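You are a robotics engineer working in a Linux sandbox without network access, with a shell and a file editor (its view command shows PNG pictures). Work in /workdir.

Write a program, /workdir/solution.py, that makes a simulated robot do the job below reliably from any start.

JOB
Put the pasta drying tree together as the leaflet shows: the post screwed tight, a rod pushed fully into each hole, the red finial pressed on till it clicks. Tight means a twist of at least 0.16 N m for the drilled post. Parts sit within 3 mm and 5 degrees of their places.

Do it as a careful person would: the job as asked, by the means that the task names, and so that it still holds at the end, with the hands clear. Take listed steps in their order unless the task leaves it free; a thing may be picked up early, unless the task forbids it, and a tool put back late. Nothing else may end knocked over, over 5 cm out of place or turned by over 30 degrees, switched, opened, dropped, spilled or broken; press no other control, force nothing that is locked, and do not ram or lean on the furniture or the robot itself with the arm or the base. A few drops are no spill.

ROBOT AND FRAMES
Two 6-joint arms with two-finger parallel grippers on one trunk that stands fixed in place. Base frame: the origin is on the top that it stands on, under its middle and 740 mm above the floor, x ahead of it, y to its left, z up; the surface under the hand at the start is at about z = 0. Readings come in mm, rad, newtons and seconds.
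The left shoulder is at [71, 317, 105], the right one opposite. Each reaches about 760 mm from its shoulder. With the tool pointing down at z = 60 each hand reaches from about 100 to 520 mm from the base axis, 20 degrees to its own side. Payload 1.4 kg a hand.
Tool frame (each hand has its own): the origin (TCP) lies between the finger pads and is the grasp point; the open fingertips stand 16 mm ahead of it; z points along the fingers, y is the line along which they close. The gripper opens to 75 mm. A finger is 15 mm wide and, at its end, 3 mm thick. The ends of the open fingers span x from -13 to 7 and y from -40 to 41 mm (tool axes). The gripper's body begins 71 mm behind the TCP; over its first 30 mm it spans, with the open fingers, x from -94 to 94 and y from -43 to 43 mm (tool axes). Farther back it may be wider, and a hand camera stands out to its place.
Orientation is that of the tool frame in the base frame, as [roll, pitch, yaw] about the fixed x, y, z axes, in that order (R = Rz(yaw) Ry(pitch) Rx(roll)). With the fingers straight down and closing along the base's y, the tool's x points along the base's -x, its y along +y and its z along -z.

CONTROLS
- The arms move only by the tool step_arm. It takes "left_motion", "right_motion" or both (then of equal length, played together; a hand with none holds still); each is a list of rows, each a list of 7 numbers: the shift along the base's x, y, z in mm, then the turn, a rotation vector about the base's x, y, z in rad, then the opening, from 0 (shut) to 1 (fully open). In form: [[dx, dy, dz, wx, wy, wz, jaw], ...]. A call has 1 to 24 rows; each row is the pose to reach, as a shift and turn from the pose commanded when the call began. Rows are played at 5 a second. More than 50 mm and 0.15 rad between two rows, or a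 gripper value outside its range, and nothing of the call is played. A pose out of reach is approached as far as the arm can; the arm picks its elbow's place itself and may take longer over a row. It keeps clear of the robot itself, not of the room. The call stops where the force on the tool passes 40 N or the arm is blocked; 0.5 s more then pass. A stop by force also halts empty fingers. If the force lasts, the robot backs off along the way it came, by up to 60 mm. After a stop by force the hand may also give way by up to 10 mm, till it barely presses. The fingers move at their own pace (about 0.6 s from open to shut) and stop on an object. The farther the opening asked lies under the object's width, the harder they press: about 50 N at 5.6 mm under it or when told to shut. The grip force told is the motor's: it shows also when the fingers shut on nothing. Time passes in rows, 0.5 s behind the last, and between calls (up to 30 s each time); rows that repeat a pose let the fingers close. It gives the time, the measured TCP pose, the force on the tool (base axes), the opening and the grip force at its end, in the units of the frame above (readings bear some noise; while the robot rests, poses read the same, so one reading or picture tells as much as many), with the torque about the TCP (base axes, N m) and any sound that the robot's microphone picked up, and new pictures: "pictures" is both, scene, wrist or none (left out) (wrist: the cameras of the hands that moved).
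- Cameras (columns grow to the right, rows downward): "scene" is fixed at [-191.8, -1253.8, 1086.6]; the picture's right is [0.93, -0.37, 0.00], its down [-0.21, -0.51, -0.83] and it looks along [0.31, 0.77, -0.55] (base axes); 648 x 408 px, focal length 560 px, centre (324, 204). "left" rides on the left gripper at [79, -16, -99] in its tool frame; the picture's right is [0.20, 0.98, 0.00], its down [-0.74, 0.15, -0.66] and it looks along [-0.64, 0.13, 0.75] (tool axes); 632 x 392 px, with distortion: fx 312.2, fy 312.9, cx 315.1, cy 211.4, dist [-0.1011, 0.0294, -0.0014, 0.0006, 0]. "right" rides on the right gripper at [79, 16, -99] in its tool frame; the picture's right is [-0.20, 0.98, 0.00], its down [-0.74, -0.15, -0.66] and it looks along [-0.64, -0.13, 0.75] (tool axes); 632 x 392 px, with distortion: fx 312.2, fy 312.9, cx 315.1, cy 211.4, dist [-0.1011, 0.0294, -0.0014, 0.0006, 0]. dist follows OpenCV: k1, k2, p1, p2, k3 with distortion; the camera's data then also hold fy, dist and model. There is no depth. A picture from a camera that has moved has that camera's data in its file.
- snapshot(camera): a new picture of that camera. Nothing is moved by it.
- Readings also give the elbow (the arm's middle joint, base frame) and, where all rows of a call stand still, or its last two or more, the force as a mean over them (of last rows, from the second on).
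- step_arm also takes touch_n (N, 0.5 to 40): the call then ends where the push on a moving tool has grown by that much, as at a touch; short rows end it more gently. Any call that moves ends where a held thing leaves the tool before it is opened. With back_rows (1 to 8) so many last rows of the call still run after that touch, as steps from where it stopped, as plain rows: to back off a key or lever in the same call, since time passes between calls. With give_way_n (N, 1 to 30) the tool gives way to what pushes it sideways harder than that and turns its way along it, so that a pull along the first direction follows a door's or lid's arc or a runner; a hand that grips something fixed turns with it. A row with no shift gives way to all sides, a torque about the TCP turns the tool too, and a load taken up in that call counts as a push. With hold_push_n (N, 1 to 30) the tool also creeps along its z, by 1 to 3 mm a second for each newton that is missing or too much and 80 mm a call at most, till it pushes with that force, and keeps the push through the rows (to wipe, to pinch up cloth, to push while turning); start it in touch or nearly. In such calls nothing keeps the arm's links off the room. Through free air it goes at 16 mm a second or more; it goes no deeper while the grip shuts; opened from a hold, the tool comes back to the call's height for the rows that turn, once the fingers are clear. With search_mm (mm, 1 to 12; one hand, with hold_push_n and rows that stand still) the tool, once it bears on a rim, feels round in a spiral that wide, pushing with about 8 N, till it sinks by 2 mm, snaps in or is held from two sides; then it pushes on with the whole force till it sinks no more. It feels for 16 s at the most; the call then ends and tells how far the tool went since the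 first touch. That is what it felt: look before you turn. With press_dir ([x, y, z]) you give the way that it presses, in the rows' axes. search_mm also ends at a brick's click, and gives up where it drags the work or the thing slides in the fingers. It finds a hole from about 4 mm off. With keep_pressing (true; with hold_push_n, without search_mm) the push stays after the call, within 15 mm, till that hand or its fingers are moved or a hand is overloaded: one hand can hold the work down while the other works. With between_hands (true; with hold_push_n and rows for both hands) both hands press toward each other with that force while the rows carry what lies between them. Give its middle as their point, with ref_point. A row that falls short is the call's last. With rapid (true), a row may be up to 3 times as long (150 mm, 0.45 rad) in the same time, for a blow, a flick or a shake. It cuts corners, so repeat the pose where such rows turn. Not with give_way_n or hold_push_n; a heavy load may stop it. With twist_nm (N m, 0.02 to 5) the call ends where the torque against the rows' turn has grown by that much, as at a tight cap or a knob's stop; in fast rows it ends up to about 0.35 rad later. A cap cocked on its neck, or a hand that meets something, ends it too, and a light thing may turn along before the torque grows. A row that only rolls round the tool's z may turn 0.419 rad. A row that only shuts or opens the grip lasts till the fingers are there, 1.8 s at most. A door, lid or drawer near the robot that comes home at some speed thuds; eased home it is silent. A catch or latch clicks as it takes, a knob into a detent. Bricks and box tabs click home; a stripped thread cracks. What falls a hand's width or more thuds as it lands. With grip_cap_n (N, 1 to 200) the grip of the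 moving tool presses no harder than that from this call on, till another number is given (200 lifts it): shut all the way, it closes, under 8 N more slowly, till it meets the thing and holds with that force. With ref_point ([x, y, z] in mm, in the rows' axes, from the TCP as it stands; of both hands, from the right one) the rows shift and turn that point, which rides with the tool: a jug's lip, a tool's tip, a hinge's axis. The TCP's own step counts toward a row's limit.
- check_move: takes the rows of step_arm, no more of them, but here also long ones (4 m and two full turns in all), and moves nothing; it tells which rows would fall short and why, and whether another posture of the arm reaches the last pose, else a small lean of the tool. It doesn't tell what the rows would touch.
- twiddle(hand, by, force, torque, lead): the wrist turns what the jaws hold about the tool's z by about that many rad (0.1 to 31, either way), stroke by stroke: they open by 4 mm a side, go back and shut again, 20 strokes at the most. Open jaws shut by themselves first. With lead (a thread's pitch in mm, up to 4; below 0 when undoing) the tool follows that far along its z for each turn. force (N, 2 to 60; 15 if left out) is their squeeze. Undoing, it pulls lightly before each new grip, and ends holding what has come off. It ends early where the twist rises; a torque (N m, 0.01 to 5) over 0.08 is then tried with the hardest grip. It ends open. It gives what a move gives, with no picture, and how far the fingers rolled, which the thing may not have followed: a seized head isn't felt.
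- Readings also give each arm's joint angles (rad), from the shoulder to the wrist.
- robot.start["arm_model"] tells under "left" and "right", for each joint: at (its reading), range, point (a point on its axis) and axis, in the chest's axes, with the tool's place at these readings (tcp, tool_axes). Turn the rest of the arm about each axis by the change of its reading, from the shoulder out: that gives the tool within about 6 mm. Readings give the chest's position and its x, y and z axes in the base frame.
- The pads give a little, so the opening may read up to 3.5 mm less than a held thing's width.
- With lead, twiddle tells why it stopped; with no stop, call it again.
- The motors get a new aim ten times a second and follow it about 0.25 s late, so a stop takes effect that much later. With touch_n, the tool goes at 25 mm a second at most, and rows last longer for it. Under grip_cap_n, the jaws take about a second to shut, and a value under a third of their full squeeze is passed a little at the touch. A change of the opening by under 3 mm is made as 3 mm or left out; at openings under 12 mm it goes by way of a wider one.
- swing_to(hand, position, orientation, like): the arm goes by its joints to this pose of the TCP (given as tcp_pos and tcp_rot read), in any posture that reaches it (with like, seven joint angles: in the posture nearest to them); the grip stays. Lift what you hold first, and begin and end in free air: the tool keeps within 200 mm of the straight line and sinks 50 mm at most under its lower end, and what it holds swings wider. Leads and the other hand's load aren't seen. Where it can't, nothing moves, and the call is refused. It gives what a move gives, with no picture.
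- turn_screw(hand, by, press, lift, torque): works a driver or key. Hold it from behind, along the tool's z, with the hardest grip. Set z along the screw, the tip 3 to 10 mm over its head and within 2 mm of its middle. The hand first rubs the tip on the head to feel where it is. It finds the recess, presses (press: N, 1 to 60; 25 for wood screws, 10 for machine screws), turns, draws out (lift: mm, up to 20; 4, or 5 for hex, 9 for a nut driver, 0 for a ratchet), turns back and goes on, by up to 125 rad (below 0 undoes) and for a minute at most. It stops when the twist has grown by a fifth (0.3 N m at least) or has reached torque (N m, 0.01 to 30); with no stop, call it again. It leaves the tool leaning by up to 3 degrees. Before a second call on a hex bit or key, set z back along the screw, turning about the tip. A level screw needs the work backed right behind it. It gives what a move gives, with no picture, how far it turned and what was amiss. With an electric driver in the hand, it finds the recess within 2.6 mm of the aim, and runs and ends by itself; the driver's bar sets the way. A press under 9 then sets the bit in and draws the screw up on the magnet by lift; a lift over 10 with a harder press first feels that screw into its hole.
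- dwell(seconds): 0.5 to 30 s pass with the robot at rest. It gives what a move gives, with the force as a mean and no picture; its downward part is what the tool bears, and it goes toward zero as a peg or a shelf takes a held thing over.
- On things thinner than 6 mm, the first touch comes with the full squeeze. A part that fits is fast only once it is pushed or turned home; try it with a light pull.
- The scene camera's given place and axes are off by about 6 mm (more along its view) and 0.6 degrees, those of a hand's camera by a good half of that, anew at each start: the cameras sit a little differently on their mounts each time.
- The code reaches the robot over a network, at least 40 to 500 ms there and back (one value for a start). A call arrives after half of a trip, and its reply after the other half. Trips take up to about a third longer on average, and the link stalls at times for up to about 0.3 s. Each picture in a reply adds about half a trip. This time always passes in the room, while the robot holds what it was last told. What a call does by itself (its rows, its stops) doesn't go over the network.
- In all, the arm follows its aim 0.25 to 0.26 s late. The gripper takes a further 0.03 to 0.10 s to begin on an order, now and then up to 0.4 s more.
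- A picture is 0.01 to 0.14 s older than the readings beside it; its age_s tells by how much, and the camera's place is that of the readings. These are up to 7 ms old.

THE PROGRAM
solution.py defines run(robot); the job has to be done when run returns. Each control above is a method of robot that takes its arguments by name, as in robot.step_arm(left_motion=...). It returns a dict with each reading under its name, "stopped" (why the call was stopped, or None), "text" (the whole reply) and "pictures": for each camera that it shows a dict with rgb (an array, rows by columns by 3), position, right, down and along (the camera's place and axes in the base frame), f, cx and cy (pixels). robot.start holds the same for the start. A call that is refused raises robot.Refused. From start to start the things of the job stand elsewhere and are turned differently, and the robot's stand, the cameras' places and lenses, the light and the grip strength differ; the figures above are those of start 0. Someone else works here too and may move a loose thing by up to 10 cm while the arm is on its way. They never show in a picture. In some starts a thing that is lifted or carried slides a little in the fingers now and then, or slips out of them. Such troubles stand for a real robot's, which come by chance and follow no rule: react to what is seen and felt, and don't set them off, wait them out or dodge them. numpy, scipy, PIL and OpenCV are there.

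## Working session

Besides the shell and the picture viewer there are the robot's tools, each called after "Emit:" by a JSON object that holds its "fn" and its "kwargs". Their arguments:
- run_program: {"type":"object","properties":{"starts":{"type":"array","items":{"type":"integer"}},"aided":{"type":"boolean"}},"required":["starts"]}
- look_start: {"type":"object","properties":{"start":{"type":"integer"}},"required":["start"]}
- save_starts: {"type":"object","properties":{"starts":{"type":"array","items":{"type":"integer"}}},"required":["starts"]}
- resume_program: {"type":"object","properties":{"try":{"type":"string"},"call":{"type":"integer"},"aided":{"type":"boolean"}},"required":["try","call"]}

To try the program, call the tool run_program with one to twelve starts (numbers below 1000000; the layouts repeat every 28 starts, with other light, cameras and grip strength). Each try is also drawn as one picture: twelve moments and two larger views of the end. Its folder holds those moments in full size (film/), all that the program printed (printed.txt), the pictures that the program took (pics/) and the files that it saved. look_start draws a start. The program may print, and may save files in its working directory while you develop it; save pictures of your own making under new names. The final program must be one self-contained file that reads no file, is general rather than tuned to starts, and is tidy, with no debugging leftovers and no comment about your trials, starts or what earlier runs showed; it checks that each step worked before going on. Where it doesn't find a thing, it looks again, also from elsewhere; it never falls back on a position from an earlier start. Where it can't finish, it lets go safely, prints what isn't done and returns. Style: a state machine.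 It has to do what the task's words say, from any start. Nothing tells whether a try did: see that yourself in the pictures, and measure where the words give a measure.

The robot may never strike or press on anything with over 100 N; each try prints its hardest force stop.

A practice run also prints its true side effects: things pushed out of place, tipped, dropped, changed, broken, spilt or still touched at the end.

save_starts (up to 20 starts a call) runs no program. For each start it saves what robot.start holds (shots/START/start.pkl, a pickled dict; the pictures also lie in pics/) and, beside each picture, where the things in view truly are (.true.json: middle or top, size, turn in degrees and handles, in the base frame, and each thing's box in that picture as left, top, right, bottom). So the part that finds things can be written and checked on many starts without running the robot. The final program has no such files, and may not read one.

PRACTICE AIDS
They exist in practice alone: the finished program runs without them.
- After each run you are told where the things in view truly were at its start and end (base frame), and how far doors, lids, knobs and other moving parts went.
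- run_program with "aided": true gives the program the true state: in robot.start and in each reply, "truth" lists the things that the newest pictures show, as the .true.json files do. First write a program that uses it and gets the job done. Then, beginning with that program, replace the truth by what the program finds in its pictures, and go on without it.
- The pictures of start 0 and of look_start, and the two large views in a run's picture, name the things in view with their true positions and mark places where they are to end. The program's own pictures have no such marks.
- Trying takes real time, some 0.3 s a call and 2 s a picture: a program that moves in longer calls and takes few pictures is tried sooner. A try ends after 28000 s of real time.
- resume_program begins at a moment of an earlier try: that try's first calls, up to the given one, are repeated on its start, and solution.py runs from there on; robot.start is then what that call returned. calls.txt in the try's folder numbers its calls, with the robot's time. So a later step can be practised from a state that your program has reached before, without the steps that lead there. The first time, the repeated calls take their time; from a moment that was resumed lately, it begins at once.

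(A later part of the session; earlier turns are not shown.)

```bash
cd /workdir && ls && ls dev runs | head -120 && wc src/*.py
```

```text
build.py
dev
dry
lay.py
mont.py
o
pics
runs
shots
solution.py
src
start0
v
dev:
all.py
an1.py
an2.py
an3.py
an4.py
an5.py
an6.py
an7.py
balls.py
cache_007_start17.pkl
cache_007_start3.pkl
cache_007_start8.pkl
cp_351_a.frz
dry.py
e1.py
e10.py
e2.py
e3.py
e30.py
e4.py
e5.py
e6.py
e7.py
e8.py
e9.py
found_007_start17.pkl
found_007_start3.pkl
found_007_start8.pkl
guard.py
job.py
kin0.py
mock.py
mock0.py
off.py
pf.py
poses.py
poses_left.pkl
poses_right.pkl
post13.pkl
rec.py
sfm.py
sfm1.pkl
sfm25.pkl
sfm3.pkl
sfm9.pkl
sub.py
t1.py
t10.py
t11.py
t12.py
t13.py
t2.py
t20.py
t21.py
t22.py
t23.py
t24.py
t25.py
t26.py
t3.py
t4.py
t5.py
t6.py
t7.py
t8.py
t9.py
x0.py
x1.py

runs:
003_start1
004_start1
005_start1
005_start3
005_start9
006_start1
006_start25
006_start3
006_start9
007_start17
007_start3
007_start8
008_start3
008_start8
009_start3
010_start3
011_start3
012_start3
013_start3
014_start3
015_start3
016_start3
017_start3
018_start3
019_start8
020_start3
021_start3
022_start3
023_start3
024_start3
025_start12
025_start3
025_start8
026_start3
027_start12
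027_start3
027_start8
028_start12
028_start17
028_start3
   212   1010   6577 src/a_geom.py
   281   1951  14120 src/b_model.py
   232   1457  11521 src/c_motion.py
    35    270   2076 src/d_survey.py
   574   3947  29289 src/e_vision.py
   162   1158   9048 src/f_world.py
   279   1655  14371 src/g_hands.py
   195   1413  11595 src/h_tree.py
   541   3236  29178 src/i_job.py
  2511  16097 127775 total
```

```bash
cd /workdir && cat src/i_job.py
```

```text
# -------------------------------------------------------------------- the job

SITE_NEAR, SITE_FAR = np.array([325.0, 100.0]), np.array([370.0, 170.0])
THREAD_TURN, PATIENCE, MOST_STEPS = 1100 * DEG, 7, 300


def foot_capsules(T):
    return [moved_capsule(T, capsule([x, -y, -12], [x, y, -12], 12))
            for x, y in (FOOT_RADIUS - 10) * ring(20)[:10, :2]]


class Job(TreeWork):
    """The state machine: each state is a method that returns the next state."""

    def __init__(self, robot):
        super().__init__(robot)
        self.foot = self.site = self.finial = self.around = self.entry = self.needed = None
        self.rods, self.last_seen = [], np.array([330.0, 0, 0])
        self.standing = self.retightened = self.clicked = False
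        self.screwed = self.allowed = 0.0
        self.setbacks = collections.Counter()

    def neighbours(self):
        things = [c for rod in self.rods for c in ROD.capsules(rod)] + foot_capsules(self.post if self.standing else self.foot)
        return things + ([] if self.finial is None else FINIAL.capsules(self.finial))

    def downward(self, T):
        """The way around a lying cylinder that points down."""
        return heading(-self.world.up @ T[:3, :3])

    def best_rods(self, views):
        rods = sorted(find_rods(views), key=lambda rod: -rod.share)
        return [rod.T for rod in rods[:HOLES - self.filled]]

    def survey(self):
        shots = survey(self.rig)
        sightings, spots = calibrate({hand: arm.model for hand, arm in self.arms.items()}, shots)
        if sightings.min() < 100:
            raise Trouble("the cameras show too little to measure the arms by")
        self.rig.take(self.rig.reply)
        views, world = [shot[3] for shot in shots], self.world
        world.up = upright(views)
        self.foot = (find_foot(views) or self.search(find_foot, self.last_seen)).T
        world.base = self.foot[:3, 3] - FOOT_HEIGHT * world.up
        world.clutter = clutter_spheres(spots, world.height(spots))
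        post, ball = find_lying_post(views), find_ball(views)
        self.post, self.finial, self.rods = post and post.T, ball and ball.T, self.best_rods(views)
        #: say('  found', post is not None, ball is not None, len(self.rods), sightings)
        return self.fetch_post

    def next_task(self):
        """The state that follows from how far the job has come."""
        if not self.standing:
            return self.set_post if self.carrier(POST) else self.fetch_post
        if not self.tight:
            return self.screw_post
        if self.filled < HOLES:
            return self.turn_tree if self.proud is None else self.check_rod
        if not self.retightened:
            return self.retighten
        if not self.crowned:
            return self.pass_finial if self.carrier(FINIAL) else self.fetch_finial
        return self.finish if self.clicked else self.press_finial

    # The post

    def fetch_post(self):
        if self.post is None:
            self.post = self.search(find_lying_post, self.last_seen).T
        T, self.post, self.last_seen = self.post, None, apply(self.post, EZ * 150)
        self.world.things["loose post"] = POST.capsules(T)
        grasps = [Grasp(abs(along - 150) / 60 + abs(lean) + abs(pitch - 0.1),
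                        crosswise(along, self.downward(T) + lean, pitch, 0), -65 * EZ, POST_JAW)
                  for along in (120, 150, 180) for lean in (0, -0.3, 0.3, -0.6, 0.6) for pitch in (-0.1, 0.1, 0.3, 0.5)]
        plans = [(self.plan_pick(hand, POST, T, grasps, self.neighbours()), hand) for hand in HANDS]
        plans = [(grasp.cost + abs(norm(self.foot[:3, 3] - ARM_BASE[hand]) - 430) / 150, grasp, hand) for grasp, hand in plans if grasp]
        if not plans:
            raise Trouble("the post is out of reach")
        _, grasp, hand = min(plans, key=lambda plan: plan[0])
        self.pick(hand, Body(BARE_POST, T, [3, 3, 3, 0.02, 0.02, 0.1], EZ * 150), POST, grasp)
        return self.set_post

    def set_post(self):
        """Stands the post on the foot's stud."""
        hand, world, up = self.carrier(POST), self.world, self.world.up
        arm = self.arms[hand]

        def over(height, turn):
            return pose(frame_along(up) @ rot(EZ * turn), self.foot[:3, 3] + up * height) @ inv(arm.grip)

        def ease(turn):
            T = over(0, turn)
            paths = [world.approach(hand, T, back, 10, 0.1, held=NOTHING, other=NOTHING, floor=25)
                     for back in (45 * up @ T[:3, :3], POST_BACK)]
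            return sum(-9 if path is None else slack(path).min() - 0.3 * abs(path[0, 4]) for path in paths)

        def measure():
            post, foot = self.in_hand(hand), Body(FOOT, self.foot, [5, 5, 2.5, 0.005, 0.005, 0])
            fit_together([post, foot, trusted(self.look(hand)), loose(self.look(OTHER[hand]))], (12, 8, 4, 2, 1.5))
            if not foot.plain(0.5):
                self.foot = self.search(find_foot, self.foot[:3, 3]).T
                raise Trouble("the foot isn't where it was")
            if not post.plain():
                raise Trouble("the post isn't seen in the hand")
            grip = inv(arm.pose) @ post.T
            self.post = pose(self.stood_up(post.T)[:3, :3], foot.T[:3, 3])
            return shifted(self.post, up * STUD_LENGTH) @ inv(grip), up, grip[:3, 3]

        self.stand_aside(OTHER[hand])
        self.go(hand, world.reach(hand, over(40, max(np.arange(0, 360, 10) * DEG, key=ease))), floor=35)
        facing = unit(arm.pose[:2, 2])
        self.look_at(OTHER[hand], np.vstack([apply(self.foot, 70 * ring(6)), self.foot[:3, 3] + 130 * up]), 230,
                     lambda o: 2 * abs(elevation(o) - 0.5) + abs(unit(o[:2]) @ facing))
        self.enter(hand, measure, 4.5)
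        self.standing, self.screwed = True, 0.0
        self.place_tree(self.post)
        self.leave(hand, Grasp(0, None, POST_BACK, POST_JAW))
        self.holder = nearer_hand(self.post[:3, 3])
        self.pusher, mirror = OTHER[self.holder], [1, SIDE[self.holder]]
        self.site = np.clip(self.post[:2, 3] * mirror, SITE_NEAR, SITE_FAR) * mirror
        return self.screw_post

    def screw_post(self):
        """Turns the post till it drags the pressed-down foot round, which takes well over the twist asked for."""
        world, still = self.world, np.zeros(3)
        hand, (turn, (height, yaw, pitch)) = self.best_stroke(np.pi, still)
        self.stand_aside(hand)
        self.withdraw(OTHER[hand])
        for share in (0.65, 0.5, 0.35, 0.2):
            poses = [on_post(self.post, height, yaw - turn * (0.5 + t), pitch) for t in np.linspace(-share, share, 8)]
            world.things["sweep"] = [moved_capsule(T, capsule(WRIST[:3], [x, 0, -100], 55)) for T in poses for x in (-60, 65)]
            watch = world.viewpoint(OTHER[hand], apply(self.post, FOOT_RADIUS * ring(8)), 250, lambda o: 2 * abs(elevation(o) - 0.7), ["post"])
            del world.things["sweep"]
            if watch is not None:
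                break
        self.go(OTHER[hand], watch, OPEN)
        view = self.look(OTHER[hand])
        grain, press = None, 3.0
        for _ in range(30):
            post, foot = self.see_tree(view)
            before, grain = grain, foot_grain(view, foot.T, POST.capsules(post.T))
            if before is not None:
                dragged = grain_turn(before, grain)
                self.screwed += turn - dragged
                #: V > 1 and say('  screwed', self.screwed / DEG, dragged / DEG, 'gap', (post.T - foot.T)[:3, 3] @ world.up, *[t[1:3] for t in last_true(self, 'post', 'foot')])
                if dragged > 25 * DEG and (self.screwed > THREAD_TURN or press > 10):
                    self.tight = True
                    return self.find_tree
                press = press + 4 if dragged > 25 * DEG else 0.0 if self.screwed > 1.6 * THREAD_TURN else press
            turn, place = self.plan_stroke(hand, np.pi, still, True) or (0, None)
            if not turn:
                raise Trouble("no room to turn the post")
            self.stroke(hand, (turn, place), press, still)
            view = self.look(OTHER[hand])
        raise Trouble("the post doesn't get tight")

    def find_tree(self):
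        """Looks at the tree afresh, to learn where it stands and how its holes are turned."""
        self.stand_aside(self.holder)
        near = heading(ARM_BASE[self.pusher] - self.post[:3, 3]) + self.world.random.normal(0, 0.15)
        views = [self.look_at(self.pusher, apply(self.post, [EZ * 0, EZ * POST_LENGTH]), 330,
                              lambda o: 2 * angle(o, level(near + side) + 0.5 * EZ), ["post", "rods"]) for side in (-0.5, 0.5)]
        foot = find_foot(views) or self.search(find_foot, self.post[:3, 3])
        self.foot, self.last_seen = foot.T, foot.T[:3, 3]
        self.place_tree(pose(self.post[:3, :3], foot.T[:3, 3]))
        if not self.tight and vote(views, apply(self.post, np.outer(range(60, 260, 10), EZ)), stained).mean() < 0.25:
            self.standing, self.post, self.world.things["post"] = False, None, []
        else:
            self.see_tree(*views, swing=np.pi * self.tight)
        return self.next_task()

    # The rods

    def turn_tree(self):
        """Slides and turns the tree till the next hole faces a way in which the arms are strong."""
        grip = inv(lengthwise(0).T)
        phases = SIDE[self.pusher] * np.arange(60, 140, 4) * DEG - self.filled * HOLE_STEP
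        forces = [self.plan_push(pose(rot(EZ * phase), np.r_[self.site, self.post[2, 3]]), grip)[0] for phase in phases]
        goal = phases[ndimage.gaussian_filter1d(forces, 2.5, mode="constant").argmax()]
        for strokes in range(8):
            left = (heading(self.post[:3, 0]) - goal + 0.5) % (2 * np.pi) - 0.5
            away = np.r_[self.site - self.post[:2, 3], 0]
            #: V > 1 and say('  left', left / DEG, away, max(forces), *[t[1:3] for t in last_true(self, 'post', 'foot')])
            if abs(left) < 0.08 and norm(away) < 14:
                break
            drift = unit(away) * min(norm(away), 40)
            hand, plan = self.best_stroke(left, drift)
            self.stand_aside(OTHER[hand])
            self.stroke(hand, plan, 1 - TREE_WEIGHT - self.filled * ROD.weight, drift)
            self.see_tree(self.look(hand), swing=0.15 + 0.2 * abs(plan[0]))
        for hand in HANDS:
            self.withdraw(hand)
        return self.find_tree if strokes > 2 else self.pass_rod if self.carrier(ROD) else self.fetch_rod

    def fetch_rod(self):
        if not self.rods:
            self.rods = self.search(self.best_rods, self.last_seen)
        plans, rods = [], self.rods
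        for (i, T), hand in itertools.product(enumerate(rods), HANDS):
            grasps = [Grasp(abs(along) / 30 + 1.5 * abs(lean) + abs(pitch),
                            end @ crosswise(along, self.downward(T @ end) + lean, pitch, 7.5), -60 * EZ, ROD_JAW)
                      for end in (np.eye(4), FLIP) for along in (0, -20, 20, -55, 55)
                      for lean in (0, -0.2, 0.2, -0.4, 0.4) for pitch in (0, -0.25, 0.25, -0.5, 0.5)]
            self.rods = rods[:i] + rods[i + 1:]
            grasp = self.plan_pick(hand, ROD, T, grasps, self.neighbours())
            if grasp:
                plans.append((grasp.cost + 0.5 * (hand == self.pusher) + norm((T - self.post)[:3, 3]) / 1000, T, self.rods, hand, grasp))
        if not plans:
            self.rods = []
            raise Trouble("no rod is within reach")
        _, T, self.rods, hand, grasp = min(plans, key=lambda plan: plan[0])
        self.last_seen = T[:3, 3]
        self.pick(hand, Body(ROD, T, [4, 1.5, 4, 0.01, 0.04, 0]), ROD, grasp)
        return self.pass_rod

    def pass_rod(self):
        """Passes the rod from hand to hand till the pusher has it lengthwise."""
        giver, random = self.carrier(ROD), self.world.random
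        grip = self.arms[giver].grip
        if giver == self.pusher and abs(grip[2, 2]) > 0.9 and grip[2, 3] > 15:
            self.arms[giver].carry(ROD, grip @ FLIP if grip[2, 2] > 0 else grip)
            return self.hold_post

        def offer():
            end = FLIP if random.random() < 0.5 else np.eye(4)
            if giver == self.holder or random.random() < 0.5:
                grasp = lengthwise(random.uniform(0, 2 * np.pi))
            else:
                T = crosswise(random.choice([-60, 60]), random.uniform(0, 2 * np.pi), random.uniform(-0.5, 0.5), 4)
                grasp = Grasp(0.0, T, -50 * EZ, ROD_JAW)
            return grasp._replace(T=end @ grasp.T, cost=0.5 * abs((grip @ end @ grasp.T)[1, 1]))

        self.hand_over(giver, offer)
        return self.pass_rod

    def hold_post(self):
        grip = self.arms[self.pusher].grip if self.proud is None else inv(lengthwise(0, 64).T)
        self.allowed, place, self.around = self.plan_push(self.post, grip)
        #: V > 1 and say('  plan', self.allowed, np.array(place or 0), self.around, 'hole', heading((self.post @ hole_frame(self.filled))[:3, 2]) / DEG)
        if not self.allowed:
            raise Trouble("the next hole is out of reach")
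        palm = self.world.body(self.holder, ik(self.holder, on_post(self.post, *place)), POST_JAW, NOTHING)
        if self.world.gaps(self.pusher, self.arms[self.pusher].q, other=palm, things={}, floor=0) < 25:
            self.stand_aside(self.pusher)
        self.grip_post(self.holder, *place)
        return self.start_rod if self.proud is None else self.regrip_rod

    def start_rod(self):
        """Sets the rod's tip into the mouth of the next hole."""
        hand, k = self.pusher, self.filled
        arm, grips = self.arms[hand], []
        ready = seated_rod(k, HOLE_DEPTH) @ pose(rot(EZ * self.around))

        def measure():
            rod, bodies = self.in_hand(hand), self.tree_bodies()
            fit_together([rod, trusted(self.look(hand)), loose(self.look(self.holder))] + bodies, (10, 6, 3, 2, 1.5, 1))
            if not (rod.plain() and bodies[0].plain(0.55)):
                raise Trouble("rod and hole aren't seen together")
            grips.append(inv(arm.pose) @ rod.T)
            #: V > 2 and say('   tip in tool', rod_ends(grips[-1])[0], 'hole', apply(bodies[0].T, hole_mouth(k)), heading((bodies[0].T @ hole_frame(k))[:3, 2]) / DEG)
            return bodies[0].T @ ready @ inv(grips[-1]), (bodies[0].T @ ready)[:3, 2], rod_ends(grips[-1])[0]

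        self.go(hand, self.world.reach(hand, self.post @ ready @ pose(p=25 * EZ) @ inv(arm.grip), 0.02), floor=35)
        (aligned, out, tip), depth = self.enter(hand, measure, 2.0)
        self.entry = aligned[:3, :3], out, tip, depth
        return self.push_rod

    def regrip_rod(self):
        """Takes a fresh grip on a rod that sticks half way, with its end close to the palm."""
        hand, grasp = self.pusher, lengthwise(self.around, 64)
        grasp = grasp._replace(back=grasp.back * 0.95)
        T = self.post @ seated_rod(self.filled, self.proud)
        self.go(hand, self.world.reach(hand, T @ grasp.T @ pose(p=grasp.back), 0.0), grasp.jaw, floor=35)
        T = self.see_rod(self.look(hand))[1].T
        self.close_on(hand, ROD, T @ grasp.T, grasp)
        tool = self.arms[hand].pose
        self.entry = tool[:3, :3], T[:3, 2], apply(inv(tool), rod_ends(T)[0]), HOLE_DEPTH - self.proud
        self.needed += 5
        return self.push_rod

    def push_rod(self):
        """Pushes the rod home against the holder, harder and harder till it moves and then till it stops."""
        pusher, holder = self.arms[self.pusher], self.arms[self.holder]
        axes, out, tip, first = self.entry
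        held, point = holder.q, apply(inv(holder.pose) @ pusher.pose, tip)
        force, depth, sliding = 8.0, first, None if self.proud is None else self.needed
        for _ in range(40):
            goal = pose(axes, apply(holder.pose, point) - out * (depth - first) - axes @ tip)
            self.rig.lean({self.pusher: (ik(self.pusher, goal), -out * force, tip),
                           self.holder: (held, out * force * HOLDER_SHARE, point)})
            before, depth = depth, first + (apply(holder.pose, point) - apply(pusher.pose, tip)) @ out
            #: V > 1 and say('   push', force, depth, apply(holder.pose, point) - apply(fk(self.holder, held), point), rotvec(pusher.pose[:3, :3] @ axes.T) / DEG)
            if sliding or depth > first + 7:
                sliding, self.proud, pusher.grasp = sliding or force, max(HOLE_DEPTH - depth, 0), lengthwise(0, ROD_LENGTH - norm(tip))
                self.needed = sliding
                pusher.carry()
            stalled = depth - before < 0.5 and (force >= self.allowed or depth > HOLE_DEPTH - 4 and force >= sliding + 4)
            if stalled or depth > HOLE_DEPTH + 10:
                break
            if depth - before < 3:
                force = min(max(force + 3, (self.needed or 0) - 3), self.allowed)
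        self.rig.relax(*HANDS)
        if not sliding:
            raise Trouble("the rod doesn't go in")
        self.let_go(self.pusher)
        self.withdraw(self.pusher)
        self.let_go(self.holder)
        return self.check_rod

    def see_rod(self, view):
        """Fits the tree with the rod that sticks in the next hole; returns the post and that rod."""
        bodies = self.tree_bodies()
        rod = Body(ROD, self.post @ seated_rod(self.filled, self.proud), [0.3, 0.3, 8, 0.03, 0.03, 0], -EZ * 60, carrier=bodies[0])
        fit_together(bodies + [rod, trusted(view)], (12, 6, 3))
        slides = np.arange(-32, 33)
        inside, beyond = (rod_contrast([view], apply(rod.T, np.add.outer(slides, ROD_LENGTH / 2 + reach)[..., None] * EZ),
                                       rod.T[:3, 2])[0].mean(1) for reach in (np.arange(-12, -1), np.arange(2, 13)))
        rod.T = rod.T @ pose(p=EZ * slides[(inside - beyond - abs(slides) / 1000).argmax()])
        fit_together(bodies + [rod, trusted(view)], (4, 3, 2, 1.5))
        if not (rod.plain() and bodies[0].plain(0.55)):
            raise Trouble("the rod isn't seen in its hole")
        return bodies[0], rod

    def check_rod(self):
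        """Looks from the side at how far the rod stands out."""
        self.place_tree(self.post)
        T = self.post @ seated_rod(self.filled, self.proud)
        rise = self.world.random.uniform(0.4, 0.8)
        post, rod = self.see_rod(self.look_at(self.pusher, apply(T, [-50 * EZ, 20 * EZ, 95 * EZ]), 200,
                                              lambda o: 3 * abs(o @ T[:3, 2]) + abs(elevation(o) - rise), ["rod"]))
        self.proud = max((inv(post.T @ seated_rod(self.filled)) @ rod.T)[2, 3], 0)
        #: say('  rod', self.filled, 'needed', self.needed, 'of', self.allowed, 'proud', (inv(post.T @ seated_rod(self.filled)) @ rod.T)[2, 3], rod.share, [round(norm(np.array(t[1])[:2] - p[1][:2]) - 74, 1) for t in last_true(self, 'rod') for p in last_true(self, 'post') if abs(t[1][2] - 136 - 18 * self.filled) < 8])
        if self.proud < 2:
            self.filled, self.proud = self.filled + 1, None
        else:
            self.setback("the rod stands out")
        self.place_tree(post.T)
        return self.next_task() if self.proud is None else self.hold_post

    def retighten(self):
        """Drags the pressed-down foot round once more, in case the work on the rods has eased the thread."""
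        hand, plan = self.best_stroke(0.6, np.zeros(3))
        self.stand_aside(OTHER[hand])
        self.stroke(hand, plan, 3.0, np.zeros(3))
        self.retightened = True
        self.see_tree(self.look(hand), swing=0.6)
        return self.find_tree

    # The finial

    def fetch_finial(self):
        world = self.world
        if self.finial is None:
            self.finial = self.search(find_ball, self.last_seen).T
        centre, self.finial = self.finial[:3, 3], None
        hand, self.last_seen = nearer_hand(centre), centre
        near = heading(ARM_BASE[hand] - centre) + world.random.normal(0, 0.2)
        ways = [level(near + side) + 0.55 * EZ for side in (-1.3, 0, 1.3)] + [EZ]
        views = [self.look_at(hand, centre + 20 * ring(4), 150, lambda o: 3 * angle(o, way)) for way in ways]
        ball = find_ball(views)
        if ball is None:
            raise Trouble("the finial isn't where it was")
        cameras = [loose(view) for view in views[:-1]] + [trusted(views[-1])]
        fit_together([ball] + cameras, (4, 3, 2))
        T = with_collar([camera.views[0] for camera in cameras], ball.T[:3, 3]).T
        #: say('  finial', T[:3, 3], 'tilt', angle(T[:3, 2], world.up) / DEG, last_true(self, 'finial'))
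        grasps = []
        for pitch in np.arange(-180, 180, 6) * DEG:
            detour = self.plan_crown(hand, inv(on_finial(0, pitch).T)) is None
            for around, skew in itertools.product(np.arange(0, 360, 10) * DEG, np.arange(-5, 6) * 0.3):
                grasp = on_finial(around, pitch, skew)
                x, y, z = world.up @ (T @ grasp.T)[:3, :3]
                if z < -0.6 and abs(y) < 0.3:
                    grasps.append(grasp._replace(cost=detour + abs(x + 0.45) + 3 * abs(y) + 5 * abs(skew)))
        grasp = self.plan_pick(hand, FINIAL, T, grasps, self.neighbours())
        if grasp is None:
            raise Trouble("the finial is out of reach")
        self.pick(hand, Body(FINIAL, T, [2, 2, 2, 0, 0, 0]), FINIAL, grasp)
        return self.pass_finial if abs(grasp.T[2, 1]) < 0.4 else self.put_back

    def pass_finial(self):
        """Passes the finial from hand to hand till one has it by a grip with which it can set it on."""
        giver, random = self.carrier(FINIAL), self.world.random
        if self.plan_crown(giver, self.arms[giver].grip) is not None:
            return self.set_finial
        fitting = [pitch for pitch in np.arange(-0.6, 1, 0.1)
                   if all(self.plan_crown(OTHER[giver], inv(on_finial(0, pitch + d).T)) is not None for d in (-0.1, 0.1))]

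        def offer():
            detour = not fitting or random.random() < 0.3
            pitch = random.uniform(-np.pi, np.pi) if detour else random.choice(fitting)
            return on_finial(random.choice([-1, 1]) * random.normal(np.pi / 2, 0.2), pitch)._replace(cost=3.0 * detour)

        self.hand_over(giver, offer)
        return self.pass_finial

    def set_finial(self):
        """Sets the finial on the post's peg."""
        hand, up = self.carrier(FINIAL), self.world.up
        arm, top = self.arms[hand], apply(self.post, EZ * POST_LENGTH)

        def measure():
            finial, bodies = self.in_hand(hand), self.tree_bodies()
            fit_together([finial, trusted(self.look(hand)), loose(self.look(OTHER[hand]))] + bodies, (8, 5, 3, 2, 1.5, 1))
            if not (finial.plain() and bodies[0].plain(0.55)):
                raise Trouble("finial and post aren't seen together")
            end, axes = apply(inv(arm.pose) @ finial.T, -EZ * COLLAR_END), turn_onto(finial.T[:3, 2], up) @ arm.pose[:3, :3]
            #: V > 1 and say('   finial', end, angle(finial.T[:3, 2], up) / DEG, last_true(self, 'finial', 'post'))
            return pose(axes, apply(bodies[0].T, EZ * (POST_LENGTH + PEG_LENGTH)) - axes @ end), up, end

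        self.stand_aside(OTHER[hand])
        self.go(hand, self.world.reach(hand, shifted(self.plan_crown(hand, arm.grip), 40 * up)))
        self.look_at(OTHER[hand], top + np.outer([-40, 12, 25, 40], up), 200,
                     lambda o: 2 * abs(elevation(o) - 0.1) + 2 * abs(o @ unit(across(arm.pose[:3, 2], up))), ["post"])
        self.enter(hand, measure, 3.0)
        self.crowned = True
        self.leave(hand, Grasp(0, None, 10 * up @ arm.pose[:3, :3] - 40 * EZ, FINIAL_JAW))
        self.withdraw(hand)
        return self.press_finial

    def see_finial(self, hand):
        """The finial's pose on the peg as this hand sees it, and how far it is from home."""
        bodies = self.tree_bodies()
        finial = Body(FINIAL, self.post @ CROWN @ pose(p=4 * EZ), [1, 1, 6, 0.05, 0.05, 0], carrier=bodies[0])
        fit_together([finial, trusted(self.look(hand)), loose(self.look(OTHER[hand]))] + bodies, (10, 6, 3, 2, 1.5, 1))
        if bodies[0].plain(0.55) and vote([self.look(OTHER[hand])], apply(finial.T, 8 * ring(8)), red).mean() < 0.2:
            self.crowned, self.last_seen = False, self.post[:3, 3]
        if not (self.crowned and finial.plain() and bodies[0].plain(0.55)):
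            raise Trouble("the finial isn't seen on the post")
        #: V > 1 and say('   gap', (inv(bodies[0].T @ CROWN) @ finial.T)[:3, 3], last_true(self, 'finial', 'post'))
        return finial.T, (inv(bodies[0].T @ CROWN) @ finial.T)[2, 3]

    def press_finial(self):
        """Presses on the finial with shut fingertips, harder and harder till it clicks."""
        self.place_tree(self.post)
        up, top = self.world.up, apply(self.post @ CROWN, EZ * (BALL_TOP + 4))
        most, hand, axes, tip = self.plan_press(top)
        #: V > 1 and say('   press', most, hand, tip)
        arm = self.arms[hand]
        self.stand_aside(OTHER[hand])
        self.go(hand, self.world.reach(hand, pose(axes, top + 25 * up - axes @ tip)), 0.0)
        self.look_at(OTHER[hand], top - np.outer([0, 35, 70], up), 200,
                     lambda o: 2 * abs(elevation(o) - 0.1) + abs(o @ unit(across(axes[:, 2], up))), ["post", "finial"])
        top = apply(self.see_finial(hand)[0], EZ * BALL_TOP)
        arm.bias = np.zeros(6)
        self.rig.creep(hand, pose(axes, top + 3 * up - axes @ tip), up, tip)
        self.rig.touching.add(hand)
        arm.grasp = Grasp(0, None, 25 * up @ axes, 0.0)
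        self.rig.press(hand, -4 * up, [-3 * up], tip)
        for force in np.linspace(5, most, 8):
            self.rig.lean({hand: (ik(hand, pose(axes, top + up * ((apply(arm.pose, tip) - top) @ up) - axes @ tip)), -force * up, tip)})
            #: V > 1 and say('   press', force, apply(arm.pose, tip) - top, extra(self.rig.reply))
            if "click" in self.rig.reply["text"]:
                self.clicked = True
                break
        self.rig.relax(hand)
        self.withdraw(hand)
        gap = self.see_finial(hand)[1]
        self.clicked = gap < (2.5 if self.clicked else 0.7)
        if not self.clicked:
            raise Trouble("the finial doesn't click home")
        return self.finish

    # Trouble and the end

    def setback(self, why):
        print(f"Trouble: {why}.")
        #: say('  TROUBLE', _n(self.rig), why, [(f.name, f.lineno) for f in traceback.extract_tb(getattr(why, '__traceback__', None))][1:])
        self.setbacks[self.stage()] += 1

    def stage(self):
        return self.standing, self.tight, self.filled, self.crowned

    def step(self, state):
        try:
            state = state()
        except (Trouble, self.rig.robot.Refused) as trouble:
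            self.setback(trouble)
            state = self.recover
        return self.give_up if state and self.setbacks[self.stage()] > PATIENCE else state

    def free_hands(self):
        """Eases off, lets go of what isn't carried and backs away."""
        if self.rig.touching:
            self.rig.relax(*self.rig.touching)
        for hand in (self.pusher, self.holder):
            arm = self.arms[hand]
            if arm.part and not arm.holds(arm.part):
                self.last_seen = arm.pose[:3, 3]
                self.post = None if arm.part is POST else self.post
                arm.carry()
            if arm.grasp and not arm.part:
                self.let_go(hand)
            self.withdraw(hand)
        self.rig.touching.clear()

    def put_back(self):
        """Lays down what is carried, to take it up afresh."""
        for hand, arm in self.arms.items():
            if arm.part:
                self.post = self.post if self.standing else None
                self.lay_down(hand, self.neighbours())
                self.last_seen = arm.pose[:3, 3]
        return self.next_task()

    def recover(self):
        self.free_hands()
        for hand in list(self.rig.jolted):
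            self.rig.shake_down(hand)
        if self.setbacks[self.stage()] == 4:
            self.put_back()
        return self.survey if self.foot is None else self.find_tree if self.standing else self.next_task()

    def finish(self):
        for hand in HANDS:
            self.stand_aside(hand)
        print("The tree is put together.")

    def give_up(self):
        with contextlib.suppress(Trouble, self.rig.robot.Refused):
            self.free_hands()
        for hand in HANDS:
            with contextlib.suppress(Trouble, self.rig.robot.Refused):
                if self.arms[hand].part:
                    self.lay_down(hand, self.neighbours())
                self.stand_aside(hand)
        undone = [("the post isn't screwed tight", not self.tight), (f"{HOLES - self.filled} rods aren't in", self.filled < HOLES),
                  ("the finial isn't pressed on", not self.clicked), ("the hands may not be clear", self.clicked)]
        print("Not done: " + "; ".join(text for text, true in undone if true) + ".")


def run(robot):
    job = Job(robot)
    state = job.survey
    for _ in range(MOST_STEPS):
        state = job.step(state)
        if state is None:
            return
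    job.give_up()
```

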